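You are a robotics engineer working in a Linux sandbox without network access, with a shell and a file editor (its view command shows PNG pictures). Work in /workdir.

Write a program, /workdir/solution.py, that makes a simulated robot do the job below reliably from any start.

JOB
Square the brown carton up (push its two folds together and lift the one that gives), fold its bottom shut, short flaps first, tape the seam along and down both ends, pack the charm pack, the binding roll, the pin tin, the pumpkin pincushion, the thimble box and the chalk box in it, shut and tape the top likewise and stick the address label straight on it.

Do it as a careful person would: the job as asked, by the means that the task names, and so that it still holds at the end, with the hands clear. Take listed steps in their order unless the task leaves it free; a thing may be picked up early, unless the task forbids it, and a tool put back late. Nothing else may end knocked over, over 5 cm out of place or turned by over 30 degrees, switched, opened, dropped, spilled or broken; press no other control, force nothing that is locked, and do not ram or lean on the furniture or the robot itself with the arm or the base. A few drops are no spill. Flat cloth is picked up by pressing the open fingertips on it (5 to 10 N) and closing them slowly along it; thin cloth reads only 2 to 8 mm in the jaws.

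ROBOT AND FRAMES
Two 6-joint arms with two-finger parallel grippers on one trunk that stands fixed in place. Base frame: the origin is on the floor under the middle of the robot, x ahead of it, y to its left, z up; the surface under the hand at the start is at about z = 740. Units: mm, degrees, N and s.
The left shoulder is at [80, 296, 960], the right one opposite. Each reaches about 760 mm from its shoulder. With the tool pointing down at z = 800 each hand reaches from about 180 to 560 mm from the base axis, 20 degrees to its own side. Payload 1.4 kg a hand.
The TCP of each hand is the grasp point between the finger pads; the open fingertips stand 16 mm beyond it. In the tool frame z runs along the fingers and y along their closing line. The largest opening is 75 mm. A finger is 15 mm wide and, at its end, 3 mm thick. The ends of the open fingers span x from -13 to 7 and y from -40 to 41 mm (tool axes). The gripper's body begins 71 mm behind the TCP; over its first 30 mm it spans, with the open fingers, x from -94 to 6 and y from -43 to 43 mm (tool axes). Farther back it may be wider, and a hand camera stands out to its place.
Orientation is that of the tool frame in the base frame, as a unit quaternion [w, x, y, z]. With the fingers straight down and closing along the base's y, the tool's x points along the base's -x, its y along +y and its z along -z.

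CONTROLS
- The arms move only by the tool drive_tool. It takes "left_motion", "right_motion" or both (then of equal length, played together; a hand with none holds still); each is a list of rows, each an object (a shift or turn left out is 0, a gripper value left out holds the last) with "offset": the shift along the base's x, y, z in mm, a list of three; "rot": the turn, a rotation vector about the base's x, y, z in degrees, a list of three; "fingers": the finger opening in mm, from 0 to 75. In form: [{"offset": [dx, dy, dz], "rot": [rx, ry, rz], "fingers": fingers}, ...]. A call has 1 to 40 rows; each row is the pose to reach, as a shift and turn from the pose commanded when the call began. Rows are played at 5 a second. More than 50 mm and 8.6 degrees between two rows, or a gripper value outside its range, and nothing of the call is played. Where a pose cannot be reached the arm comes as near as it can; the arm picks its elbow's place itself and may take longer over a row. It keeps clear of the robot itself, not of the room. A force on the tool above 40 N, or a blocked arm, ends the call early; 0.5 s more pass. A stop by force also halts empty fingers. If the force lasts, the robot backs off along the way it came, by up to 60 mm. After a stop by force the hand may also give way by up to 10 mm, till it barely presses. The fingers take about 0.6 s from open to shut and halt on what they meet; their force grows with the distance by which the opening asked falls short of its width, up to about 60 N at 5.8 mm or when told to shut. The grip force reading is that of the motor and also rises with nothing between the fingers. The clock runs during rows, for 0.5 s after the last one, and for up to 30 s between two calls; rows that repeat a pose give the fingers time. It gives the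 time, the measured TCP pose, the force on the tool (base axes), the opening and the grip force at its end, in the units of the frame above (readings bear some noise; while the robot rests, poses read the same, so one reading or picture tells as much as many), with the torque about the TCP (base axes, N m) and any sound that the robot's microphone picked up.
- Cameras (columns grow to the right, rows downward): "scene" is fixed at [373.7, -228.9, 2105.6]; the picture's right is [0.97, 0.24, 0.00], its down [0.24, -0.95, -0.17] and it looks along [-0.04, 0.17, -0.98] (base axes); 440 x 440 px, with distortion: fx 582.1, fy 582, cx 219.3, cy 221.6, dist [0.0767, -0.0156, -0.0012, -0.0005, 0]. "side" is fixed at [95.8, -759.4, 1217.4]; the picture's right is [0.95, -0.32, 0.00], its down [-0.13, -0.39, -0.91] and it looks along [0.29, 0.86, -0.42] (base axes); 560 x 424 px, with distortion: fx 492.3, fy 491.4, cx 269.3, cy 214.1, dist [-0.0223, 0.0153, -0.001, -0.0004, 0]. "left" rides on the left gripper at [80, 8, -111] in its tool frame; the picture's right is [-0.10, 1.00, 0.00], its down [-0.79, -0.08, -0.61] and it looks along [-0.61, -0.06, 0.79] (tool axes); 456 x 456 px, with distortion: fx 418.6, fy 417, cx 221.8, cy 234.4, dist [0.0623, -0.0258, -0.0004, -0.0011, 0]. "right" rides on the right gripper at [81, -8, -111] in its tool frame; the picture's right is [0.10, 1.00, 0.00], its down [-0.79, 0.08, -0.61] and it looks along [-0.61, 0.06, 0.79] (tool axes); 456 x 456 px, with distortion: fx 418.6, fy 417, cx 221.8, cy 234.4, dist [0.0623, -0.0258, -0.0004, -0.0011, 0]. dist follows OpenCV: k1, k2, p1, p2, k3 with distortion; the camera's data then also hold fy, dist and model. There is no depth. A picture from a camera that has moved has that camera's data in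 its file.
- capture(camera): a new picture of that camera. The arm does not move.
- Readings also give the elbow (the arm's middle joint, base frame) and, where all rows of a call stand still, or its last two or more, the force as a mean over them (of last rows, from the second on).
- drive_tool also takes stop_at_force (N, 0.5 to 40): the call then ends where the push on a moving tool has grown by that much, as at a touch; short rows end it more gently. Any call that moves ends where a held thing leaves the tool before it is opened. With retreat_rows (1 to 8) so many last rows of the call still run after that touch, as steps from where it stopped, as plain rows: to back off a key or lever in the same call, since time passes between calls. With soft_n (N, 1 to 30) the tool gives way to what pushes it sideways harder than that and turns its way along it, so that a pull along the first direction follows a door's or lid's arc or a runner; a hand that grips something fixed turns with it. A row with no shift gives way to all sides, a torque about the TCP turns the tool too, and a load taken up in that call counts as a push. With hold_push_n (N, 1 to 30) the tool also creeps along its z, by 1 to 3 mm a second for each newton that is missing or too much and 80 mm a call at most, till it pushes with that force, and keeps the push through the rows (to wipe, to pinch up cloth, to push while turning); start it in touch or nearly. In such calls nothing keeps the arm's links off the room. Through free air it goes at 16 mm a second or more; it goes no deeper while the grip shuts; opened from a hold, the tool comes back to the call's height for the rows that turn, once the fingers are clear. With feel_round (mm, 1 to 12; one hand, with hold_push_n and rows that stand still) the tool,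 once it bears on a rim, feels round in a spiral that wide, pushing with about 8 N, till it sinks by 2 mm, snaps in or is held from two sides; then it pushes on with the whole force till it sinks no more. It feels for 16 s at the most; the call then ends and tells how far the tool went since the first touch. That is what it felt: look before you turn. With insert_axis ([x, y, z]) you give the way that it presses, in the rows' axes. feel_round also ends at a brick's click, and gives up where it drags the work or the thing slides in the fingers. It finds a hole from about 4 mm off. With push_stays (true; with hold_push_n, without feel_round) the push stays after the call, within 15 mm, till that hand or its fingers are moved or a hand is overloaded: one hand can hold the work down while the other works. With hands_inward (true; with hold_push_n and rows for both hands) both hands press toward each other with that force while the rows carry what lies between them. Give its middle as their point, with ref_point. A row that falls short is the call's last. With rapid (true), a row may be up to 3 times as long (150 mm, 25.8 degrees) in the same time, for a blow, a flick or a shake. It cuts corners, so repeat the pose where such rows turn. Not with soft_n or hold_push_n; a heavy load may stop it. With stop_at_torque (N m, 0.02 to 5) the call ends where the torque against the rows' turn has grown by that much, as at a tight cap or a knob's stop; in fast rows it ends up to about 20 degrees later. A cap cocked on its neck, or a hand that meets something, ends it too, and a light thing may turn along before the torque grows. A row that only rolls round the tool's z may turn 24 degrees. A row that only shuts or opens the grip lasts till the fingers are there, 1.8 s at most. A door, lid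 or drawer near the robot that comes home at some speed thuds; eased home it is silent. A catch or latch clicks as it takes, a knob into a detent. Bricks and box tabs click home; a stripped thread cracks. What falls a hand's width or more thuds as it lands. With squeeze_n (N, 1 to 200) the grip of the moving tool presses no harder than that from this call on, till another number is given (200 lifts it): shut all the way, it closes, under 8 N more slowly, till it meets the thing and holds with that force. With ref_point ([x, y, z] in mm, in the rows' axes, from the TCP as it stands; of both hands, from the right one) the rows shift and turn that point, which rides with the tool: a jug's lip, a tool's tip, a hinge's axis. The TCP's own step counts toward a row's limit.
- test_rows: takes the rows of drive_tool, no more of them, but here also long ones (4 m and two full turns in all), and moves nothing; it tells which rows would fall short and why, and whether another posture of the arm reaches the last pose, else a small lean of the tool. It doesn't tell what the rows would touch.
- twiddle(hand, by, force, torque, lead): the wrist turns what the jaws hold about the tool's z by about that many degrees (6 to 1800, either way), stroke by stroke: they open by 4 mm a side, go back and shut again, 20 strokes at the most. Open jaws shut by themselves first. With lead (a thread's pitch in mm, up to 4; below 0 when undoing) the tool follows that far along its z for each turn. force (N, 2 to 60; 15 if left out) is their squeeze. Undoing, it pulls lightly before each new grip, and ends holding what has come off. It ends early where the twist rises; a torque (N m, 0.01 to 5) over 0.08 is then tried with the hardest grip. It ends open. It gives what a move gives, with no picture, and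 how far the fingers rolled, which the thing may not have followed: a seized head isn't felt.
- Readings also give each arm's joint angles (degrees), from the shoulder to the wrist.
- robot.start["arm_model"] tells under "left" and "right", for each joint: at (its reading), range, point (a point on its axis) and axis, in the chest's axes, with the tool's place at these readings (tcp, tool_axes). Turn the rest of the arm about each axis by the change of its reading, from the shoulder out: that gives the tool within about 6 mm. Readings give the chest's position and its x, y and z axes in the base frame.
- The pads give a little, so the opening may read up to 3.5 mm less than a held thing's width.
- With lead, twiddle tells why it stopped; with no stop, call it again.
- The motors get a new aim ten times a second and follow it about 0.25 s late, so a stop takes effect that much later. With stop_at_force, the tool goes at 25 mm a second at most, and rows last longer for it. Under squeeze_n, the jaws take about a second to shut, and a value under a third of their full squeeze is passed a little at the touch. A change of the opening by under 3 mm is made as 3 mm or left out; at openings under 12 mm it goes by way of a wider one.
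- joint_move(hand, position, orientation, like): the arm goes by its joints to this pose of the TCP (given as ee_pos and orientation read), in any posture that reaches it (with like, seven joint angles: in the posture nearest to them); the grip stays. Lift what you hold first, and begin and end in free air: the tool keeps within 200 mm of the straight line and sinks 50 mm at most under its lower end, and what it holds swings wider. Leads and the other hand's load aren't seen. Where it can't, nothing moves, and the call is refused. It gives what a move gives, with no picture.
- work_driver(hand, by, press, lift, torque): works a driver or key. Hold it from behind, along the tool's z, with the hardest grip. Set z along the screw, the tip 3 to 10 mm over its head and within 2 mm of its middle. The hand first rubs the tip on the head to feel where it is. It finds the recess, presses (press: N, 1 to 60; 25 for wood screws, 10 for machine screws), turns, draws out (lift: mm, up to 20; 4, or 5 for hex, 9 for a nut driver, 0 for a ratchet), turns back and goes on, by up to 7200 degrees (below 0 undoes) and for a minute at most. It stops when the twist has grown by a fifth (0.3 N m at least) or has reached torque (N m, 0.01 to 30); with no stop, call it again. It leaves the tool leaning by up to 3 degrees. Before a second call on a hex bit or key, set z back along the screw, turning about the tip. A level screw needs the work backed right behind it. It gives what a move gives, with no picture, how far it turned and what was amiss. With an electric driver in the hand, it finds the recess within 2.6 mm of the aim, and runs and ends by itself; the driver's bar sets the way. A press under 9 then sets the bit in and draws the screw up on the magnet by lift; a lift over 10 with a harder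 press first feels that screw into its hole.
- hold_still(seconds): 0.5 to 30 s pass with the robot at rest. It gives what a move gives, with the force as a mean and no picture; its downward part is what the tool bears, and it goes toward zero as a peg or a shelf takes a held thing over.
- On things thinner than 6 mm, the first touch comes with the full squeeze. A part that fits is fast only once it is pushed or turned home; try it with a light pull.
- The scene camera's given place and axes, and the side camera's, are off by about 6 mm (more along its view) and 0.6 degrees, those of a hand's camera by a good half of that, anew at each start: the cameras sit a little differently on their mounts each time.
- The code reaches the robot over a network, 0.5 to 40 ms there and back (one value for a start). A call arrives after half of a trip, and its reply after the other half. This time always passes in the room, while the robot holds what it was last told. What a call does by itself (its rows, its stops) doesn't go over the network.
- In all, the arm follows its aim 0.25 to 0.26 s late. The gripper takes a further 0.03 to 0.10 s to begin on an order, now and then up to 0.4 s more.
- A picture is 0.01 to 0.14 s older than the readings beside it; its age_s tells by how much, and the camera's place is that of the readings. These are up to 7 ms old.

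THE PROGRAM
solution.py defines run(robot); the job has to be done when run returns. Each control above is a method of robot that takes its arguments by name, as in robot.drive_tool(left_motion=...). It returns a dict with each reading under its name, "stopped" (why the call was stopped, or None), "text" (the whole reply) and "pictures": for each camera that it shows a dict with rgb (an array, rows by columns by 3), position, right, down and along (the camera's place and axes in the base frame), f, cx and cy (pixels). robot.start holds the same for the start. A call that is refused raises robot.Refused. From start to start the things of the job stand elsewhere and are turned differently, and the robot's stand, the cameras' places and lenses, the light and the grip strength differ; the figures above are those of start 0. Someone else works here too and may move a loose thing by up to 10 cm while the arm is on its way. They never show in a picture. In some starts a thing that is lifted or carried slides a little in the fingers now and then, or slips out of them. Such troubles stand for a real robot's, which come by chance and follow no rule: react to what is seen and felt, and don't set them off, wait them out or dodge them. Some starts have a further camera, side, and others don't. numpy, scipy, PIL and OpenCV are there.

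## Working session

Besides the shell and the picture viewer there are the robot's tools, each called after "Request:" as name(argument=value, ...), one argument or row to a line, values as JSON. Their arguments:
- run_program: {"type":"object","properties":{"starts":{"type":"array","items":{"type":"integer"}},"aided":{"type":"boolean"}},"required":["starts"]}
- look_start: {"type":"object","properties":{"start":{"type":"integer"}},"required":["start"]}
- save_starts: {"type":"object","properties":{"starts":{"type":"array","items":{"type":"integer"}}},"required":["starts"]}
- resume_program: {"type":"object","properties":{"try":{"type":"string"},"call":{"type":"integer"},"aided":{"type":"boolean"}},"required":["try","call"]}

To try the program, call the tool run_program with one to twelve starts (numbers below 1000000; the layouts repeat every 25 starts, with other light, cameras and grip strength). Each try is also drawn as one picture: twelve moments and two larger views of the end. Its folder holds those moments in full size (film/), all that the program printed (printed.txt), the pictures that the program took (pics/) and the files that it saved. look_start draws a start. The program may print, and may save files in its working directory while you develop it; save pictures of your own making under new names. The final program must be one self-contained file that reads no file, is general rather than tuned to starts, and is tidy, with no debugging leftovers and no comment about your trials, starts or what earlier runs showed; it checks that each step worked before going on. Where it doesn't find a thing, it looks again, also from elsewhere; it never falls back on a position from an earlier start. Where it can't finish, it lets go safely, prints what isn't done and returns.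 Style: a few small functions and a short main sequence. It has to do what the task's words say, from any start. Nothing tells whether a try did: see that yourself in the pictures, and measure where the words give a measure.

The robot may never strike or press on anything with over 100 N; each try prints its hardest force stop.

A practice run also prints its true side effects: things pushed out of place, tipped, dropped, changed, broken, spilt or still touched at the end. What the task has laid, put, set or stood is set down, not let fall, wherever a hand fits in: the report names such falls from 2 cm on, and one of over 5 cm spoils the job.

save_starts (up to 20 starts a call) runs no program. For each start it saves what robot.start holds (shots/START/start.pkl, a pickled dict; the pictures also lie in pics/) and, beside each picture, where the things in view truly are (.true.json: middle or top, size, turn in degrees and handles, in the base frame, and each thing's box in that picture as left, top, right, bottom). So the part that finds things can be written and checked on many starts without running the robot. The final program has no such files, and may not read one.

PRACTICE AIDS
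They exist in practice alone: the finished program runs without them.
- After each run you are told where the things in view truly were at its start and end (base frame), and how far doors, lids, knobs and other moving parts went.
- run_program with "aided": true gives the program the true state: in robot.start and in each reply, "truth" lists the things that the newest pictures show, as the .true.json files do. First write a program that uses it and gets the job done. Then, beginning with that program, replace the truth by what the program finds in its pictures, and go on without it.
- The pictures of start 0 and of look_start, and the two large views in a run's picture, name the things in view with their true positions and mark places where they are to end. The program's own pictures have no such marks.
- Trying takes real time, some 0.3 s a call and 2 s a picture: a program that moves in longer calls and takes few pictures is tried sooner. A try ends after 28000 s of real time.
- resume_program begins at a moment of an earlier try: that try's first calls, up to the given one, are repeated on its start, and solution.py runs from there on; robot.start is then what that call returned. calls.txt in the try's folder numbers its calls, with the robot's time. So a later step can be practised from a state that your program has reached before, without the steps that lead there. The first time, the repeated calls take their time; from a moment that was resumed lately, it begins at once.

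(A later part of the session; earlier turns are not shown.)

```bash
cd /workdir && cat src/sight.py src/things.py
```

```text
# ---------------------------------------------------------------- pictures

def disc(radius):
    return cv2.getStructuringElement(cv2.MORPH_ELLIPSE, (2 * radius + 1,) * 2)


class View:
    """A picture, with where its camera and the arms stood."""

    def __init__(self, g, name):
        if name in SIDE:
            g.wait(0.5)
        picture = g.robot.capture(camera=name)["pictures"][name]
        self.name, self.rgb = name, np.asarray(picture["rgb"], np.uint8)
        self.lens = np.array([[picture["f"], 0, picture["cx"]], [0, picture.get("fy", picture["f"]), picture["cy"]], [0, 0, 1]])
        self.dist = np.array(picture.get("dist", np.zeros(5)), float)
        axes_given = Rotation.from_matrix(np.column_stack([picture[k] for k in ("right", "down", "along")]))
        self.mount = (g.arms[name].read.inv() if name in SIDE else Pose()) * Pose(picture["position"], axes_given.as_matrix())
        self.stood = {hand: (arm.q, arm.width) for hand, arm in g.arms.items()}
        self.place(g)
        self.mask(g)

    def place(self, g):
        """Puts the camera where it truly is."""
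        arm = g.arms.get(self.name)
        carrier, errors = (arm.true(self.stood[arm.name][0]), arm.errors[9:]) if arm else (Pose(), g.errors)
        self.pose = carrier * Pose(self.mount.p + errors[:3], rotmat(errors[3:]) @ self.mount.R)

    def mask(self, g):
        """Marks the pixels that the robot leaves in sight and that have the table behind them."""
        free = np.ones(self.rgb.shape[:2], np.uint8)
        if g.table is not None:
            rays = (self.rays(np.dstack(np.indices(free.shape)[::-1])) @ self.pose.R.T).reshape(*free.shape, 3)
            ground = self.pose.p + rays * (TABLE - self.pose.p[2]) / np.minimum(rays[..., 2:], -0.01)
            free = cv2.remap(g.table, np.float32((ground - GRID[0, 0])[..., 1::-1] / 4), None, cv2.INTER_NEAREST)
        for hand, (q, width) in self.stood.items():
            points, radii = arm_balls(g.arms[hand], g.arms[hand].true(q), width)
            for pixel, radius, depth in zip(self.pixels(points), radii, (points - self.pose.p) @ self.pose.R[:, 2]):
                if depth > radius + 25:
                    spare = 4 if hand == self.name else 15
                    cv2.circle(free, pixel.astype(int), int(self.lens[0, 0] * (radius + spare) / depth), 0, -1)
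        self.free = free > 0
        if self.name in SIDE:
            self.free[int(0.84 * len(free)):] = False

    def pixels(self, points):
        p = (np.asarray(points, float) - self.pose.p) @ self.pose.R
        xy = np.clip(p[..., :2] / np.maximum(p[..., 2:], 1), -20, 20)
        r = np.minimum((xy * xy).sum(-1, keepdims=True), 1)
        k1, k2, p1, p2, k3 = self.dist
        xy = xy * (1 + r * (k1 + r * (k2 + r * k3)) + 2 * xy @ vec([p2], [p1])) + r * vec(p2, p1)
        return xy * self.lens.diagonal()[:2] + self.lens[:2, 2]

    def rays(self, pixels):
        """Directions through pixels, in the camera's axes."""
        xy = cv2.undistortPoints(np.asarray(pixels, float).reshape(-1, 1, 2), self.lens, self.dist).reshape(-1, 2)
        rays = np.column_stack([xy, np.ones(len(xy))])
        return rays / np.linalg.norm(rays, axis=1, keepdims=True)

    def colours(self):
        """For each pixel the logarithms of red and of blue over green, and of brightness, less those of the table."""
        light = np.log(cv2.GaussianBlur(self.rgb.astype(np.float32), (0, 0), 0.6) + 2)
        colours = np.dstack([light[..., ::2] - light[..., 1:2], light[..., 1]])
        table = vec(-0.13, -0.34, 4.6)
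        green = colours[(np.abs(colours - table) < (0.1, 0.15, 0.9)).all(2)]
        return colours - np.float32(np.median(green, 0) if len(green) > 2000 else table)

    def outline(self, solids, spare=0):
        """The pixels that convex solids cover, and so many more round them."""
        covered = np.zeros(self.free.shape, np.uint8)
        for solid in solids:
            cv2.fillConvexPoly(covered, cv2.convexHull(np.int32(self.pixels(solid) * 16)), 1, shift=4)
        return cv2.dilate(covered, disc(spare)) > 0

    def sample(self, image, points):
        """What an image laid over this picture holds at a grid of points."""
        return cv2.remap(image.astype(np.float32), self.pixels(points).astype(np.float32), None, cv2.INTER_LINEAR)

    def shows(self, points, hidden, spare=1):
        """Which of a grid of points are in sight past the robot and some solids."""
        return self.sample(self.free & ~self.outline(hidden, spare), points)


def look(g, point, hands=SIDE, turn=0, distance=380):
    """Pictures of a point from above and from the hands, each from its own side or from so many degrees further round."""
    views = []
    for hand in hands:
        arm, surroundings = g.arms[hand], (g.blocks(), (), partner(g, hand))
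        lens, sight = vec(80, 0, -111), vec(-sin(30), 0, cos(30))
        wanted = rotmat((heading(point - shoulder(hand)) + turn - 12 * SIDE[hand]) * Z) @ vec(cos(48), 0, -sin(48))

        def rate(pose):
            nearer = distance - norm(pose * lens - point)
            yield 25 - 16 * norm(pose.R @ sight - wanted) - nearer / 15 - norm(joints(hand, pose)[0] - arm.motors) / 40
            yield room(arm, pose, 75, *surroundings)

        options = [Pose(point - R @ (far * sight + lens), R) for far in range(distance, 280, -50) for R in attitudes(hand, point, range(20, 96, 15))]
        travel(g, hand, best(options, rate)[0], None if len(arm.held) else 75)
        views.append(View(g, hand))
        arm.idle = True
    return [View(g, "scene")] + views


def like(samples, tolerances):
    """A tone: it rates colours from 1 near any of the samples down to -1 beyond their tolerances."""
    samples, tolerances = np.float32([samples, tolerances]).reshape(2, -1, 1, 1, 3)
    return lambda colours: np.clip(2.5 * (1 - np.linalg.norm((colours - samples) / tolerances, axis=3).min(0)), -1, 1)


GRID = np.dstack([*np.mgrid[100:1000:4.0, -900:500:4.0], np.full((225, 350), TABLE)])  # the table's plane


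def spot(views, tone, shape, height, yaws, hidden=(), within=True):
    """Where on the table a shape stands out best in a tone, as x, y and yaw, and how well, up to 1."""
    total, count = -0.3, 0.3
    for view in views:
        shown = view.shows(GRID + height * Z, hidden)
        total, count = total + shown * tone(view.sample(view.colours, GRID + height * Z)), count + shown
    ratings = []
    for yaw in yaws:
        stamp = np.zeros((111, 111), np.float32)
        for solid in shape((0, 0, yaw)):
            cv2.fillConvexPoly(stamp, cv2.convexHull(np.int32(solid[:, 1::-1] / 4 + 55.5)), 1)
        ring = cv2.dilate(stamp, disc(4)) - cv2.dilate(stamp, disc(1))
        ratings.append(np.where(within, cv2.filter2D(total / count, -1, stamp / stamp.sum() - ring / ring.sum()) / 2, -1))
    k, i, j = np.unravel_index(np.argmax(ratings), np.shape(ratings))
    return vec(*GRID[i, j, :2], yaws[k]), ratings[k][i, j]


class Pane:
    """The part of a picture round some solids, as a tone at an even scale."""

    def __init__(self, view, tone, solids, hidden, margin, grain):
        points = np.concatenate(solids)
        size = max(100, (points.mean(0) - view.pose.p) @ view.pose.R[:, 2]) / view.lens[0, 0]
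        pixels, end = view.pixels(points), np.array(view.free.shape[::-1])
        self.low = np.clip(pixels.min(0) - margin / size, 0, end - 4).astype(int)
        high = np.clip(pixels.max(0) + margin / size, self.low + 4, end).astype(int)
        self.view, self.zoom = view, size / grain
        tones = (tone(view.colours) * (view.free & ~view.outline(hidden, 1)))[self.low[1]:high[1], self.low[0]:high[0]]
        self.tones = cv2.resize(np.float32(tones), None, fx=self.zoom, fy=self.zoom)

    def cover(self, solids):
        covered = np.zeros(self.tones.shape, np.uint8)
        for corners in np.int32(((self.view.pixels(solids) - self.low + 0.5) * self.zoom - 0.5) * 16):
            cv2.fillConvexPoly(covered, cv2.convexHull(corners), 1, shift=4)
        return covered

    def score(self, solids):
        covered = self.cover(solids)
        return cv2.mean(self.tones, covered)[0] * cv2.countNonZero(covered)

    def sides(self, solids):
        """The sum and the count of the tones seen just inside an outline, and of those just outside it."""
        covered = self.cover(solids)
        bands = [self.tones[band] for band in (covered > cv2.erode(covered, disc(5)), covered < cv2.dilate(covered, disc(5)))]
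        return np.array([(band.sum(), np.count_nonzero(band)) for band in bands])


def fit(views, tone, shape, start, spread, hidden=(), grain=1.0):
    """The numbers near start with which a shape's outline best covers a tone, and its contrast there, up to 1."""
    start, spread = np.array(start, float), np.array(spread, float)
    panes = [Pane(view, tone, shape(start), hidden, 25 + 3 * spread[0], grain) for view in views]
    panes = sorted(panes, key=lambda pane: -pane.sides(shape(start))[1, 1] / max(pane.zoom, 1))[:4]
    rng, middle, scatter = np.random.default_rng(0), np.zeros(len(start)), np.eye(len(start))
    for _ in range(10 + 3 * np.count_nonzero(spread)):
        steps = rng.multivariate_normal(0 * middle, scatter, 24)
        scores = [sum(pane.score(solids) for pane in panes) - 5 * x @ x for x in middle + steps for solids in [shape(start + x * spread)]]
        steps = steps[np.argsort(scores)[-6:]]
        middle, scatter = middle + steps.mean(0), 0.6 * scatter + 0.4 * steps.T @ steps / 6
    numbers = start + middle * spread
    sums, counts = sum(pane.sides(shape(numbers)) for pane in panes).T
    return numbers, sums / (counts + 50) @ (0.5, -0.5)


# ---------------------------------------------------------------- calibration

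SURVEY = {
    "left": ((-25, 0, 135, 70, 40, 5), (10, 30, 85, 80, 35, 25), (30, -25, 150, 10, 75, 95), (20, 10, 80, 65, 80, 80),
             (40, -20, 105, 75, 100, 25), (25, 5, 130, -15, 90, -100), (45, -10, 150, -10, 125, -95), (25, 30, 60, 80, 95, -90)),
    "right": ((0, 30, 95, 75, 40, 40), (-25, -5, 135, 35, 35, 65), (10, -15, 125, 30, 100, 95), (50, -25, 110, 75, 95, 60),
              (30, 20, 115, 15, 145, -80), (20, 0, 145, -20, 130, -95), (30, -20, 130, 30, 85, -80), (-20, 25, 60, 70, 75, -100))}


def features(view):
    """Rays to the distinct spots of a picture, and their descriptors."""
    grey = cv2.cvtColor(view.rgb, cv2.COLOR_RGB2GRAY)
    sift = cv2.SIFT_create(contrastThreshold=0.012 * grey.mean() / 100)
    spots, codes = sift.detectAndCompute(grey, view.free.astype(np.uint8))
    if len(spots) < 3:
        return np.tile(Z, (3, 1)), np.zeros((3, 128))
    return view.rays(np.array([s.pt for s in spots]) - 0.25), np.sqrt(codes / codes.sum(1, keepdims=True))


def matches(views):
    """For each spot seen in two pictures, the numbers of both and its ray in each."""
    found = []
    for (i, (rays, codes)), (j, (others, theirs)) in itertools.combinations(enumerate(map(features, views)), 2):
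        apart = cdist(codes, theirs)
        nearest, (first, second) = apart.argmin(1), np.sort(apart, 1)[:, :2].T
        good = np.flatnonzero((first < np.minimum(0.75 * second, 0.5)) & (apart.argmin(0)[nearest] == np.arange(len(codes))))
        found += [((i, j), (rays[k], others[nearest[k]])) for k in good if len(good) >= 4]
    if len(found) < 50:
        raise Failed("the cameras show too little to calibrate the arms")
    return [np.array(column) for column in zip(*found)]


def calibrate(g, views, pairs, touches=()):
    """Finds the errors of arms and cameras that make matching rays meet and put the touches on the table."""
    numbers, rays = pairs
    spread = np.array(([0.7] * 3 + [3] * 3 + [15] * 3 + [3] * 3 + [0.3] * 3) * 2 + [6] * 3 + [0.5] * 3)

    def misses(errors):
        g.left.errors, g.right.errors, g.errors = np.split(errors, [15, 30])
        for view in views:
            view.place(g)
        p, R = (np.array(a)[numbers] for a in zip(*((v.pose.p, v.pose.R) for v in views)))
        d = np.einsum("nkij,nkj->nki", R, rays)
        normals = np.cross(p[:, 1:] - p[:, :1], d)
        heights = [lowest(arm.true(q), 0) - TABLE for arm, q in touches]
        return np.append(420 * (normals[:, 0] * d[:, 1]).sum(1) / np.linalg.norm(normals, axis=(1, 2)), heights)

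    errors = np.concatenate([g.left.errors, g.right.errors, g.errors])
    for scale in (2, 1, 1) if touches else (40, 40, 20, 20, 10, 10, 5, 5, 3, 2, 2, 1, 1):
        miss = misses(errors)
        slopes = np.column_stack([(misses(errors + step) - miss) / 0.01 for step in 0.01 * np.eye(36)])
        weights = np.where(np.arange(len(miss)) < len(rays), (scale + miss ** 2 / scale) ** -2, 1)
        errors = errors - np.linalg.solve(slopes.T * weights @ slopes + np.diag(spread ** -2), slopes.T * weights @ miss + errors / spread ** 2)
    agreeing = (np.abs(misses(errors)) < 1).sum()
    for view in views:
        view.mask(g)
    for arm in g.arms.values():
        arm.goal = arm.true(joints(arm.name, arm.aim)[0])
    return agreeing


def survey(g):
    """Pictures from above and from many postures of both arms."""
    g.play({hand: [(arm.pose + 40 * Z, 0 * Z), (PARK[hand], 0 * Z)] for hand, arm in g.arms.items()}, dict(left=75, right=75))
    views = [View(g, "scene")]
    for postures in zip(*SURVEY.values()):
        g.play({hand: [(forward(hand, q)[0], 0 * Z)] for hand, q in zip(SURVEY, postures)})
        views += [View(g, hand) for hand in SIDE]
    return views


# ---------------------------------------------------------------- the things on the table

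BROWN = like([(0.36, -0.16, 0), (0.53, -0.46, -1.8)], [(0.16, 0.2, 9), (0.24, 0.4, 1.2)])
RED = like((1.1, 0.1, 0), (0.62, 0.3, 9))
SLATE = like((0.11, 0.3, -0.8), (0.13, 0.22, 1.0))
WHITE = like((0.17, 0.17, 0.65), (0.17, 0.25, 0.7))
PALETTE = dict(table=(0, 0.02, -0.1), teal=(-0.36, 0.06, -0.1), green=(0, -0.45, -0.3), grey=(0.12, 0.23, -0.1),
               white=(0.19, 0.13, 0.5), tan=(0.28, -0.14, 0), purple=(0.46, 0.58, -0.8), pink=(0.5, 0.11, 0),
               orange=(0.66, -0.46, -0.2), red=(1.15, 0.14, -0.9))
REACH = np.any([np.linalg.norm((GRID - shoulder(hand))[..., :2], axis=2) < 800 for hand in SIDE], axis=0)
ROUND = np.array([(cos(a), sin(a), z) for z in (-1, 1) for a in range(0, 360, 30)])
SQUARE = np.tile(CUBE, (3, 1))
PLUMP = np.array([(r * cos(a), r * sin(a), z) for r, z in ((0.65, -1), (1, -0.5), (1, 0.25), (0.6, 0.85)) for a in range(0, 360, 30)])
GOODS = {  # form, size, and the percentages of its colours
    "pumpkin pincushion": (PLUMP, (51, 51, 32), dict(orange=92, green=4, tan=4)),
    "chalk box": (CUBE, (66, 42, 20), dict(white=54, pink=23, red=23)),
    "thimble box": (CUBE, (36, 36, 32), dict(purple=40, white=38, grey=14, table=8)),
    "binding roll": (ROUND, (52, 52, 38), dict(green=44, tan=40, table=13, white=3)),
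    "charm pack": (CUBE, (55, 55, 24), dict(tan=48, grey=31, white=21)),
    "pin tin": (ROUND, (50, 50, 21), dict(white=48, table=21, grey=19, teal=12))}


def placed(numbers):
    """The frame on the table at an x, a y and a yaw."""
    return upright((*numbers[:2], TABLE), numbers[2])


def part(form, centre, size):
    return form * np.array(size) / 2 + centre


def rigid(*parts):
    """The shape of a thing that is made of these convex parts."""
    return lambda numbers: placed(numbers) * np.array(parts)


FLAT = rigid(part(CUBE, (0, 70, 3), (242, 200, 6)), part(CUBE, (0, -70, 10), (242, 200, 5)), part(CUBE, (0, 0, 4), (234, 338, 6)))
GUN = rigid(part(SQUARE, (-90.5, -17, 29), (127, 22, 30)), part(ROUND, (34, 10, 54), (72, 72, 2)))
LABEL = rigid(part(CUBE, (0, 0, 75), (90, 56, 0.4)))
BULK = dict(  # the centres and sizes of the blocks that each thing fills
    carton=[((0, 0, 6), (242, 340, 12))],
    gun=[((-90, -17, 29), (128, 24, 30)), ((34, 10, 29), (108, 80, 58)), ((34, 10, 29), (80, 108, 58)), ((117, -22, 28), (76, 82, 56))],
    label=[((37.5, 0, 38), (118, 120, 76)), ((0, 0, 75), (90, 56, 2))],
    **{name: [(size[2] / 2 * Z, size)] for name, (_, size, _) in GOODS.items()})


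def bulk(name, frame):
    return [Block(frame * Pose(centre), size) for centre, size in BULK[name]]


def note(g, name, frame):
    g.frames[name], g.things[name] = frame, bulk(name, frame)
    g.homes.setdefault(name, frame)
    return frame


def solids(blocks):
    return [block.corners for block in blocks]


def filled(colours):
    """The tone of anything but bare table, with each edge halfway up its blur."""
    apart = np.linalg.norm((colours - np.float32((0, 0.01, -0.1))) / np.float32((0.085, 0.16, 1.6)), axis=2)
    tones = np.clip(2.5 * (apart / np.maximum(1, 0.42 * cv2.dilate(apart, disc(3))) - 1), -1, 1)
    return cv2.morphologyEx(tones, cv2.MORPH_CLOSE, disc(2))


def likeness(views, mix, height, radius, hidden):
    """For each place on the table, how well the colours round it match a mix, up to 1."""
    shares = 1e-3
    for view in views:
        colours = view.sample(view.colours, GRID + height * Z).reshape(-1, 3)
        nearest = cdist(colours, list(PALETTE.values()), "sqeuclidean", w=(1, 1, 0.02)).argmin(1).reshape(GRID.shape[:2])
        shares = shares + np.eye(len(PALETTE))[nearest] * view.shows(GRID + height * Z, hidden)[..., None]
    shares = np.abs(cv2.filter2D(shares, -1, disc(radius // 4)))
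    return np.sqrt(shares / shares.sum(2, keepdims=True)) @ np.sqrt([mix.get(colour, 0) / 100 for colour in PALETTE])


def map_table(g, views):
    """Notes where the table is, and as clutter whatever else stands on it; what is large and white is a leaning board."""
    bare, white, seen = False, False, False
    for view in views:
        bare |= view.sample(view.free & (filled(view.colours) < 0), GRID) > 0.5
        white |= view.sample(view.free & (WHITE(view.colours) > 0), GRID) > 0.5
        seen |= view.shows(GRID, solids(g.blocks("clutter") + BODY[2:3]), 4) > 0.99
    wide = cv2.morphologyEx(np.uint8(bare), cv2.MORPH_OPEN, disc(2))
    _, numbers, stats, _ = cv2.connectedComponentsWithStats(wide)
    g.table = cv2.fillConvexPoly(0 * wide, cv2.convexHull(cv2.findNonZero(wide * (stats[numbers, 4] > 500))), 1)
    lumps = cv2.morphologyEx((seen & ~bare) * cv2.erode(g.table, disc(2)), cv2.MORPH_OPEN, disc(2))
    _, numbers, stats, _ = cv2.connectedComponentsWithStats(lumps)
    boards = lumps * (np.bincount(numbers.ravel(), white.ravel()) > 500 + 0.5 * stats[:, 4])[numbers]
    heights = np.where(boards, np.minimum(np.cumsum(boards, 0) // 8 + 1, 5) * 56, 40 * lumps)
    g.things["clutter"] = []
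    for height in np.unique(heights)[1:]:
        level = cv2.morphologyEx(np.uint8(heights == height), cv2.MORPH_OPEN, disc(2))
        for contour in cv2.findContours(level, cv2.RETR_EXTERNAL, cv2.CHAIN_APPROX_SIMPLE)[0]:
            centre, size, yaw = cv2.minAreaRect(np.float32(GRID[contour[..., 1], contour[..., 0], :2]))
            g.things["clutter"].append(Block(placed((*centre, yaw)) + height / 2 * Z, (*size, height)))


def find(g, views, name, tone, shape, height, yaws, within=True):
    """The x, y and yaw of a thing, or None if the pictures do not show it."""
    hidden = solids(g.blocks(name, "clutter"))
    numbers, rating = spot(views, tone, shape, height, yaws, hidden, g.table & REACH & within)
    numbers, contrast = fit(views, tone, shape, numbers, (6, 6, 8 * (len(yaws) > 1)), hidden, 0.6)
    log(name, numbers, "%.2f %.2f" % (rating, contrast))
    return numbers if rating > 0.2 and contrast > 0.15 else None


def find_flat(g, views):
    """The frame of the flat carton, with y toward the fold where its short panel lies on top."""
    numbers = find(g, views, "carton", BROWN, FLAT, 8, range(-90, 90, 6))
    if numbers is not None:
        slots = np.array([[(x, y + d, 10) for x in (-105, -85, -65, 65, 85, 105) for y in (30, -30)] for d in range(-6, 7)])
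        darkest = views[0].sample(views[0].colours[..., 2], placed(numbers) * slots).min(0).reshape(-1, 2).mean(0)
        return note(g, "carton", placed(numbers + 180 * Z * darkest.argmin()))


def find_gun(g, views):
    """The frame of the tape gun, with x from its handle to its roller."""
    numbers = find(g, views, "gun", RED, GUN, 48, range(0, 360, 8))
    if numbers is not None:
        return note(g, "gun", placed(numbers))


def find_label(g, views):
    """The frame under the label, with x from its free end onto the feeder."""
    likely = likeness(views, dict(grey=50, white=50), 75, 50, solids(g.blocks("label", "clutter"))) > 0.75
    numbers = find(g, views, "label", WHITE, LABEL, 75, range(0, 180, 8), likely)
    if numbers is not None:
        ends = placed(numbers) * np.array([[(x, y, 75) for x in (70, -70)] for y in range(-50, 51, 10)])
        slate = sum(view.sample(SLATE(view.colours) * view.free, ends).sum(0) for view in views)
        return note(g, "label", placed(numbers + 180 * Z * slate.argmax()))


def find_good(g, views, name):
    """The frame under one of the goods."""
    form, size, mix = GOODS[name]
    likely = likeness(views, mix, 16, 26, solids(g.blocks(*GOODS, "clutter"))) * (g.table & REACH)
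    yaws = range(0, 180, 10) if form is CUBE else (0,)
    numbers = find(g, views, name, filled, rigid(part(form, size[2] / 2 * Z, size)), size[2] / 2, yaws, likely > max(0.85, likely.max() - 0.03))
    if numbers is not None:
        return note(g, name, placed(numbers))


FINDERS = dict(carton=find_flat, gun=find_gun, label=find_label, **{name: functools.partial(find_good, name=name) for name in GOODS})


def take_stock(g, views):
    """Notes the frames of all things, with None for those that the pictures do not show."""
    map_table(g, views)
    g.homes = {}
    g.frames = {name: finder(g, views) for name, finder in FINDERS.items()}
    map_table(g, views)


def locate(g, name, hands=SIDE):
    """Looks for a thing where it was last seen, then from other sides and all over the table; gives its frame."""
    table = GRID[g.table & REACH > 0]
    last = table.mean(0) if g.frames[name] is None else g.frames[name].p
    views = []
    for point, turn in [(last, 0), (last, 40), *((vec(table[:, 0].min() + 200, y, TABLE), 0) for y in (200, -100, -400))]:
        views += look(g, point, SIDE if views else hands, turn)
        frame = FINDERS[name](g, views)
        if frame is not None:
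            return frame
    raise Failed(f"the {name} is not to be seen")


def on_table(g, points):
    i, j = np.int32((points - GRID[0, 0])[:, :2].T / 4 + 0.5)
    return g.table[i.clip(0, len(GRID) - 1), j.clip(0, GRID.shape[1] - 1)].all()


def clearance(g, blocks, brink=0):
    """For each place, the mm to the nearest block, or to so far beyond the table's edge."""
    free = cv2.dilate(g.table, disc(brink // 4))
    for solid in solids(blocks):
        cv2.fillConvexPoly(free, cv2.convexHull(np.int32((solid - GRID[0, 0])[:, 1::-1] / 4 + 0.5)), 0)
    return 4 * cv2.distanceTransform(free, cv2.DIST_L2, 5)


def away(point):
    """For each place, the mm along the table to a point."""
    return np.linalg.norm(GRID[..., :2] - point[:2], axis=2)


def touch_table(g, hand):
    """Sets a hand's fingertips on a free place of the table; gives the arm and its joint angles there."""
    arm = g.arms[hand]
    handy = np.minimum(clearance(g, g.blocks()), 60) - np.abs(away(shoulder(hand)) - 390) / 6 - np.abs(GRID[..., 1]) / 20
    place = GRID.reshape(-1, 3)[handy.argmax()]
    pose, _ = best((tip(place, R) for R in attitudes(hand, place, (10, 25, 40))), lambda p: [room(arm, p, 0, g.blocks())])
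    travel(g, hand, pose + 60 * Z, 0)
    g.move(**{hand: pose + 20 * Z})
    hanging = arm.lag[2]
    for depth in range(-10, 40, 5):
        g.move(speed=25, **{hand: pose + -depth * Z})
        if arm.lag[2] < hanging - 12:
            touch = arm, arm.q
            g.move(**{hand: pose + 100 * Z})
            travel(g, hand, PARK[hand], 75)
            return touch
    raise Failed(f"the {hand} hand does not feel the table")


def get_ready(g):
    """Calibrates the arms and the cameras, and finds the things."""
    views = survey(g)
    pairs = matches(views)
    calibrate(g, views, pairs)
    take_stock(g, views)
    g.play({hand: [(PARK[hand], 0 * Z)] for hand in SIDE})
    calibrate(g, views, pairs, [touch_table(g, hand) for hand in SIDE])
    take_stock(g, views)
```

```bash
cd /workdir && cat src/carton.py
```

```text
# ---------------------------------------------------------------- the carton

FAR, LEFT, NEAR, RIGHT = range(4)  # its walls and flaps; far and near are the long ones


@dataclasses.dataclass
class Carton:
    """The opened carton. Its rim frame lies in the end that is worked on: z out of it, x through the far wall."""
    rim: Pose
    skew: float = 0  # degrees out of square
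    flaps: tuple = (0, 0, 0, 0)  # how far those at the rim are folded in
    foot: float = 0  # and those at the other end

    def but(self, **changes):
        return dataclasses.replace(self, **changes)

    def folded(self, angles):
        return self.but(flaps=[angles.get(k, angle) for k, angle in enumerate(self.flaps)])

    @property
    def height(self):
        return 104 + 68 * cos(self.foot)

    def hinge(self, k):
        """The frame on a flap's crease, with x outward."""
        s = 1 if k < 2 else -1
        if k % 2:
            return self.rim * upright((0, 102 * s, -4), 90 * k + self.skew)
        return self.rim * upright(72 * s * vec(cos(self.skew), sin(self.skew), 0), 90 * k)

    def flap(self, k, angle):
        return self.hinge(k) * Pose(R=rotmat(-angle * Y))

    def blocks(self):
        blocks = []
        for k, angle in enumerate(self.flaps):
            hinge, wide, deep = self.hinge(k), (200, 140)[k % 2], (102, 94)[k % 2]
            blocks += [Block(hinge * Pose(-deep / 2 * Z), (4, wide + 4, deep)),
                       Block(hinge * Pose(R=rotmat(-angle * Y)) * Pose(35 * Z), (4, wide - 2, 70)),
                       Block(hinge * Pose(-deep * Z, rotmat(self.foot * Y)) * Pose(-35 * Z), (4, wide - 2, 70))]
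        return blocks

    def changed(self, numbers):
        """The carton shifted and turned on the table, skewed, and with its flaps folded further."""
        x, y, yaw, skew, *folds = numbers
        middle = self.rim * (-51 * Z)
        sink = 72 * (cos(self.skew + skew) - cos(self.skew)) * self.rim.R[2, 0]
        return self.but(rim=upright(middle + (x, y, sink), yaw) * (self.rim + -middle), skew=self.skew + skew, flaps=np.add(self.flaps, folds))

    def leaning(self, turn, lean):
        """Tool axes that lean from upright toward a heading in the rim frame."""
        return self.rim.R @ rotmat(turn * Z) @ rotmat(-lean * Y) @ DOWN


def believe(g, carton):
    g.carton, g.things["carton"] = carton, carton.blocks()
    return carton


def track(g, *guesses, hands=SIDE, skew=4, flaps=8):
    """Looks at the carton and fits each guess to the pictures; gives the best."""
    believe(g, guesses[0])
    views = []
    for turn in (0, 45, -45):
        views += look(g, np.mean(solids(g.things["carton"]), (0, 1)), hands, turn, 450)
        hidden, fits = solids(g.blocks("carton", "clutter")), []
        for carton in guesses:
            for spread, grain in (((40, 40, 15, skew, 0, 0, 0, 0), 3), ((5, 5, 3, skew / 2, *[flaps] * 4), 0.8)):
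                numbers, contrast = fit(views, BROWN, lambda n: solids(carton.changed(n).blocks()), np.zeros(8), spread, hidden, grain)
                carton = carton.changed(numbers)
            fits.append((contrast, carton))
        contrast, carton = max(fits, key=lambda pair: pair[0])
        state(g, "track %s skew %.0f flaps %s %s" % (DEV.off(carton), carton.skew, np.round(carton.flaps), ["%.2f" % f[0] for f in fits]))
        if contrast > 0.25:
            return believe(g, carton)
    raise Failed("the carton is not to be seen")


def tube(flat, angle):
    """The carton that lies where the flat one did, with its short walls raised by an angle."""
    return Carton(flat * Pose((-51, 70 - 72 * cos(angle), 2 + 72 * sin(angle)), rotmat(-90 * Y)), angle - 90)


def work_spot(g):
    """The place on the table where both hands can best work on the carton, with its seam toward the left shoulder."""
    fixed = clearance(g, g.blocks("carton", "gun", *GOODS), brink=40)
    handy = 3 * np.minimum(fixed, 150) + 1.5 * np.minimum(clearance(g, g.things["gun"], brink=200), 220) - away((410, -160))
    place = GRID.reshape(-1, 3)[handy.argmax()]
    return upright(place, heading(shoulder("left") - place) - 96)


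def work_space(g):
    """The room that the carton takes as it is stood up and turned over."""
    return [Block(g.spot * Pose(40 * Z), (220, 235, 80))]


# ---------------------------------------------------------------- squaring up

def at_folds(flat, x, lift=0, height=6):
    """The hands at the two folds of the flat carton, the right one on its arc as that fold rises by an angle."""
    left = tip(vec(x, 173, 3.5), rotmat(-39 * X) @ DOWN)
    radius = np.interp(lift, (30, 60), (140, 132))
    right = tip(vec(x, -36 - radius * cos(lift), height + 1.5 + radius * sin(lift)), axes(vec(0, 0.15, -1), Y))
    return dict(left=flat * left, right=flat * right)


def astride(flat, angle):
    """The right hand with its fingers 50 mm apart, one on either side of the raised fold."""
    lean = min(30, 87 - angle / 2)
    slope = min(90 - angle, lean)
    fold = vec(0, -30 - 144 * cos(angle), 5 + 144 * sin(angle))
    return flat * tip(fold + 25 * vec(0, cos(lean) + 2 * sin(lean) * sin(slope) / cos(slope), -sin(lean)), rotmat(lean * X) @ rotmat(-28 * Y) @ DOWN)


def swept(flat, there):
    """The room that the flat carton takes as it slides to another place and is folded over to the left there."""
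    slide = [block for share in (1, 0.6, 0.3) for block in bulk("carton", flat.toward(there, share)) if there is not flat]
    return [Block(there * Pose(172 * Y, rotmat(27 * X)) * Pose((0, 70, 40)), (242, 140, 80)), *slide]


def plan_squaring(g, flat):
    """Where the flat carton is to lie, and where along its folds the hands are to push."""
    fixed = g.blocks("carton", *GOODS)
    crowding = min(0, apart(g.things["carton"], fixed) - 8)

    def slack(there, x):
        yield ((there * (70 * Y))[0] - 335) / 5
        yield 50 * on_table(g, there * vec((-60, -170, 0), (-60, 185, 0))) - 30
        for lift in (0, 90):
            yield from (room(g.arms[hand], pose + there.R @ (0, 8 * SIDE[hand], 2), 10, fixed) for hand, pose in at_folds(there, x, lift).items())
        wedge, *slide = swept(flat, there)
        yield from (apart([block], fixed) - crowding for block in slide)
        yield apart(g.things["label"], [wedge]) + 5

    def rate(option):
        cost, there, x = option
        yield 12 - cost / 50
        yield from (spare * (2.5 if there is flat else 1) for spare in slack(there, x))
        yield 12 - cost / 50 - len(in_way(g, swept(flat, there)))

    places = [placed(numbers) for numbers in itertools.product(range(340, 521, 15), range(-330, -59, 10), range(-8, 21, 4))]
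    moves = [(0, flat)] + [(50 + np.dot(flat.gap(there), (0.4, 1.5)), there) for there in places]
    options = sorted(((cost + abs(x), there, x) for cost, there in moves for x in (0, -30)), key=lambda option: option[0])
    (_, there, x), rating = best(options, rate)
    log("squaring", np.round(there.p - flat.p)[:2], there.gap(flat)[1], x, rating)
    check(rating > -3, "there is no room to square the carton up")
    return there, x


def drag(g, flat, there, force=8):
    """Slides the flat carton along the table under the open fingertips of both hands."""
    ways = {}
    for hand, s in SIDE.items():
        tracks = [[flat.toward(there, share) * vec(x, s * y, 11 - s) for share in np.linspace(0, 1, 6)] for y in (110, 70) for x in (-30, -70, 20)]
        options = [[tip(p, attitudes(hand, p, [lean], [turn], [turn])[0]) for p in track]
                   for lean in (15, 25, 0, 35, 45) for turn in (0, 30, -30) for track in tracks]
        above, *ways[hand] = choose(g, hand, [[way[0] + 40 * Z] + way for way in options], 50, "carton")
        travel(g, hand, above, 50)
    g.move(speed=80, **{hand: way[0] for hand, way in ways.items()})
    g.move(push=dict.fromkeys(SIDE, -force * Z), **{hand: way[0] for hand, way in ways.items()})
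    g.move(speed=40, push={hand: force * (0.45 * unit(way[-1].p - way[-2].p) - Z) for hand, way in ways.items()}, **ways)
    state(g, "dragged")
    g.move(speed=80, **{hand: [g.arms[hand].pose, way[-1] + 60 * Z] for hand, way in ways.items()})
    g.left.idle = g.right.idle = True


def raise_fold(g, flat, x, height):
    """Pushes the two folds together and lifts the right one; the left hand stays at its fold."""
    across = flat.R[:, 1]
    start = at_folds(flat, x, 0, height)
    for hand, s in SIDE.items():
        travel(g, hand, start[hand] + 8 * s * across + 70 * Z, 20 * (hand == "right"))
    g.move(speed=80, **{hand: start[hand] + 8 * s * across + 8 * Z for hand, s in SIDE.items()})
    push = dict(left=-2 * Z, right=g.right.lag * Z / g.right.give(Z))
    g.move(speed=30, push=push, **{hand: [start[hand] + 8 * s * across, start[hand]] for hand, s in SIDE.items()})
    state(g, "at folds")
    g.move(push=dict(left=-18 * across - 5.5 * Z, right=18 * across), **start)
    state(g, "pushed", True)
    g.move(speed=30, push=dict(right=18 * across), right=at_folds(flat, x, 12)["right"])
    state(g, "lifted")
    for angles, force in (((20, 30), 6), ((45, 60, 75, 90), 2), ((70, 50), 0.5)):
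        g.move(speed=50, push=dict(left=-force * across - 4 * Z, right=force * across),
               left=start["left"], right=[at_folds(flat, x, angle)["right"] for angle in angles])
        state(g, "a%d" % angles[-1])
    g.move(speed=80, right=[g.right.goal + -45 * across, g.right.goal + (60 * Z - 60 * across)])


def open_flat(g):
    """Opens the flat carton part of the way."""
    heights, g.carton, g.spot = itertools.cycle((6, 4, 8, 2)), None, work_spot(g)
    for _ in range(9):
        flat = locate(g, "carton")
        there, x = plan_squaring(g, flat)
        if make_room(g, swept(flat, there) + work_space(g)):
            continue
        if there is not flat:
            drag(g, flat, there)
            note(g, "carton", there)
            continue
        raise_fold(g, flat, x, next(heights))
        if track(g, tube(flat, 45), tube(flat, 4), hands=["right"], skew=10, flaps=0).skew > -70:
            return
        g.move(left=g.left.goal + 80 * Z)
    raise Failed("the carton does not open")


def square_up(g):
    """Holds the raised fold so far past upright that the carton springs back to square."""
    carton = g.carton
    flat = carton.rim * tube(Pose(), carton.skew + 90).rim.inv()
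    first, across = carton.skew + 90, flat.R[:, 1]
    travel(g, "right", astride(flat, first) * Pose(-50 * Z) + -12 * across, 50)
    g.move(speed=60, right=astride(flat, first) + -12 * across)
    g.play(dict(right=[(astride(flat, angle), 2.5 * across - np.interp(angle, (70, 100), (0, 6)) * Z) for angle in np.linspace(first, 100, 12)]))
    g.move(push=dict(right=across - 8 * Z), right=astride(flat, 100), left=g.left.goal)
    state(g, "astride", True)
    g.move(left=[g.left.goal + (15 * across + 30 * Z), g.left.goal + (110 * across + 130 * Z)])
    park(g, "left")
    g.move(speed=60, push=dict(right=-4 * Z), right=[astride(flat, angle) for angle in (115, 130, 139)])
    g.wait(12)
    state(g, "over", True)
    g.move(speed=60, right=[astride(flat, 120), astride(flat, 100) + 40 * Z, astride(flat, 90) + 80 * Z])
    check(abs(track(g, tube(flat, 88), skew=10, flaps=0).skew) < 6, "the carton does not stay square")


# ---------------------------------------------------------------- folding the flaps

def take_flap(g, hand, k, along, R):
    """Grips a flap, to work on it at its crease; gives the hand's pose for any angle of it."""
    carton, arm = g.carton, g.arms[hand]
    grasp = carton.flap(k, 0).inv() * tip(carton.flap(k, 0) * vec(0, along, 46), R)
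    pose = carton.flap(k, carton.flaps[k]) * grasp
    travel(g, hand, pose * Pose(-50 * Z), 45)
    g.move(speed=80, **{hand: pose})
    g.grip(rows=4, squeeze=35, **{hand: 0})
    check(1 < arm.width < 6, "the flap is not in the fingers")
    arm.point = grasp.inv() * (along * Y)
    return lambda angle: carton.flap(k, angle) * grasp


def leave_flap(g, hand):
    arm = g.arms[hand]
    g.move(**{hand: arm.pose})
    g.grip(**{hand: 28})
    arm.point = FINGERTIPS
    g.move(speed=80, **{hand: arm.goal * Pose(-55 * Z)})


def bear_down(g, ahead=0):
    """Holds the carton to the table with the left hand, pressing lightly at first to feel that it is there."""
    for force in (max(6, -g.left.push[2]), 17):
        g.move(push=dict(left=g.carton.rim.R @ (0, ahead, -force)), left=g.left.goal)
        check(norm(g.left.lag) < 16, "the left hand finds no hold on the carton")


def on_flap(carton, k, angle, radius=45):
    """The hand on that side with a fingertip on a short flap."""
    if k == LEFT:
        return tip(carton.flap(k, angle) * vec(8, 0, radius), carton.leaning(-85, np.interp(angle, (80, 120), (60, 45))))
    return tip(carton.flap(k, angle) * vec(4, -6, radius), carton.leaning(0, 22)) * Pose(8 * Y)


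def crease(g, hand, k, backed):
    """Pushes a short flap in past level and holds it there until its crease has set."""
    carton = g.carton
    angles = [*np.arange(carton.flaps[k], 118, 15)] + [118] * 9
    travel(g, hand, on_flap(carton, k, angles[0] - 35) + 10 * Z, 14)
    g.lead(hand, [on_flap(carton, k, angle) for angle in angles], [-carton.flap(k, angle).R[:, 0] for angle in angles], backed=backed)
    state(g, "crease", True)
    g.move(speed=60, **{hand: [g.arms[hand].goal, on_flap(carton, k, 55)], OTHER[hand]: g.arms[OTHER[hand]].goal})
    believe(g, carton.folded({k: 84}))


def fold_left_flap(g):
    """Folds that short flap in, while the right hand holds the carton by the other."""
    carton = g.carton
    held = take_flap(g, "right", RIGHT, -3, carton.leaning(carton.skew, 30))
    g.move(push=dict(right=-3 * Z), right=[held(carton.flaps[RIGHT]), held(20), held(35)])
    crease(g, "left", LEFT, backed=True)
    g.move(speed=80, left=on_flap(carton, LEFT, 0) + 30 * Z, right=held(10))
    leave_flap(g, "right")
    check(track(g, g.carton).flaps[LEFT] > 72, "the left flap does not stay folded")


def fold_right_flap(g):
    """Folds that short flap in, while the left hand bears on the other end of the carton."""
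    ledge = on_flap(g.carton, LEFT, 85, 3)
    travel(g, "left", ledge + 35 * Z, 14)
    g.move(speed=60, left=ledge)
    bear_down(g)
    crease(g, "right", RIGHT, backed=False)
    g.move(left=[ledge, ledge + 40 * Z], right=g.right.goal + 60 * Z)
    check(track(g, g.carton).flaps[RIGHT] > 72, "the right flap does not stay folded")


def fold_long_flap(g, k):
    """Bends a long flap in by the left hand's grip; the right one holds the short flaps down until they are covered."""
    carton = g.carton
    above, *pressing = (tip(carton.rim * vec(-5, 0, height), carton.leaning(0, 30)) for height in (100, 25, 10, -2))
    travel(g, "right", above, 75)
    if max(carton.flaps[::2]) < 15:
        g.lead("right", pressing, near=2.5)
    held = take_flap(g, "left", k, 82 * (1 - k), carton.leaning(-90, 66))
    g.move(spin=25, push=dict(left=-10 * Z), left=[held(angle) for angle in np.linspace(carton.flaps[k], 40, 3)])
    check(g.left.width < 9, "the long flap jams on the short ones")
    g.move(speed=80, right=above)
    g.move(spin=25, push=dict(left=-10 * Z), left=[held(53), held(66), held(79)])
    state(g, "bent w%d" % g.left.width, True)
    g.wait(15)
    g.move(push=dict(left=-3 * Z), left=[held(62), held(45)])
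    leave_flap(g, "left")
    g.right.idle = True
    check(track(g, carton.folded({k: 44})).flaps[k] > 33, "the long flap does not stay folded")


# ---------------------------------------------------------------- standing up and turning over

def lay_down(g):
    """Clamps the taped carton between two fingertips and rolls it onto its far wall, with its open end toward the robot."""
    carton, ways = g.carton, {}
    ground = carton.rim + -carton.height * Z
    sweep = [Block(ground * Pose((-10, 0, 112)), (250, 206, 300))]
    stations = ((-36, 135, 142), (-36, 106, 142), (-10, 106, 188), (0, 106, 176), (20, 106, 166), (43, 106, 154), (43, 106, 109), (43, 140, 115))
    for hand, s in SIDE.items():
        points = ground * (vec(*stations) * (1, s, 1))
        options = [[tip(p, R) for p in points] for R in attitudes(hand, points[1])]
        ways[hand], rating = best(options, lambda way: (room(g.arms[hand], pose, 0, g.blocks("carton"), sweep) for pose in way))
        log("clamp", ways[hand][0].R[:, 2] @ ground.R * 10, rating)
        check(rating > -3, "there is no room to turn the carton over")
        travel(g, hand, ways[hand][0], 0)

    def legs(first, last):
        return {hand: way[first:last + 1] for hand, way in ways.items()}

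    g.move(speed=40, **legs(1, 1))
    g.move(speed=25, push={hand: -8 * s * ground.R[:, 1] for hand, s in SIDE.items()}, **legs(1, 6))
    state(g, "rolled", True)
    g.move(speed=60, **legs(6, 7))
    lying = Carton(ground * Pose((-31, 0, 74), rotmat(-90 * Y)), foot=90)
    check(track(g, lying, carton, skew=0).foot, "the carton has not rolled over")


def stand_up(g):
    """Raises the lying carton by its upper flap and stands it on the work spot."""
    carton, spot = g.carton, g.spot
    body = Pose((74, 0, carton.height))
    start, end = carton.rim * (Pose(R=rotmat(-90 * Y)) * body).inv(), spot * Pose(-74 * X)

    def way(pitch, slant, camera):
        R = axes(vec(0, sin(slant), -cos(slant)), camera * vec(0, cos(slant), sin(slant)))

        def hold(ground, tilt, deep=28, ahead=0, below=25):
            """The hand on the flap of the tilted carton, by how deep in and how far below it the lower finger is."""
            edge = ground * Pose(R=rotmat((tilt - 90) * Y)) * body * Pose((72, 0, 70))
            return edge * Pose((-below, 0, -deep), rotmat(ahead * Y)) * tip(25 * X, R)

        return [hold(start, 0, -30, pitch, 12), hold(start, 0, 13, pitch, 16), hold(start, pitch / 2, 21, pitch / 2, 2), hold(start, pitch),
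                *(hold(start.toward(end, s) + 12 * Z, pitch + (72 - pitch) * s) for s in (0, 0.33, 0.67, 1)), hold(end + Z, 72),
                hold(end, 90, 30, -18, 29), hold(end, 90, -15, -18, 29)]

    def rate(option):
        hand, pitch, slant, camera = option
        yield 20 - abs(slant) / 8 - (pitch - 30) / 2
        for k, pose in enumerate(way(pitch, slant, camera)):
            yield room(g.arms[hand], pose, 50, g.blocks("carton"), carton.blocks()[3:] if k < 2 else ())

    (hand, *choice), rating = best(itertools.product(SIDE, (30, 40, 50), range(-70, 71, 10), (1, -1)), rate)
    poses = way(*choice)
    log("stand", hand[0], *choice, rating)
    check(rating > 0, "no hand can raise the carton")
    park(g, OTHER[hand])
    travel(g, hand, poses[0], 50)
    g.move(speed=60, **{hand: poses[1:4]})
    g.grip(rows=4, squeeze=30, **{hand: 0})
    state(g, "gripped", True)
    check(g.arms[hand].width > 1, "the flap is not in the fingers")
    g.move(speed=80, **{hand: poses[4:9]})
    g.grip(**{hand: 35})
    g.move(speed=60, **{hand: poses[9:]})
    check(track(g, carton.but(rim=spot + carton.height * Z), carton).rim.R[2, 2] > 0.9, "the carton does not stand")
```

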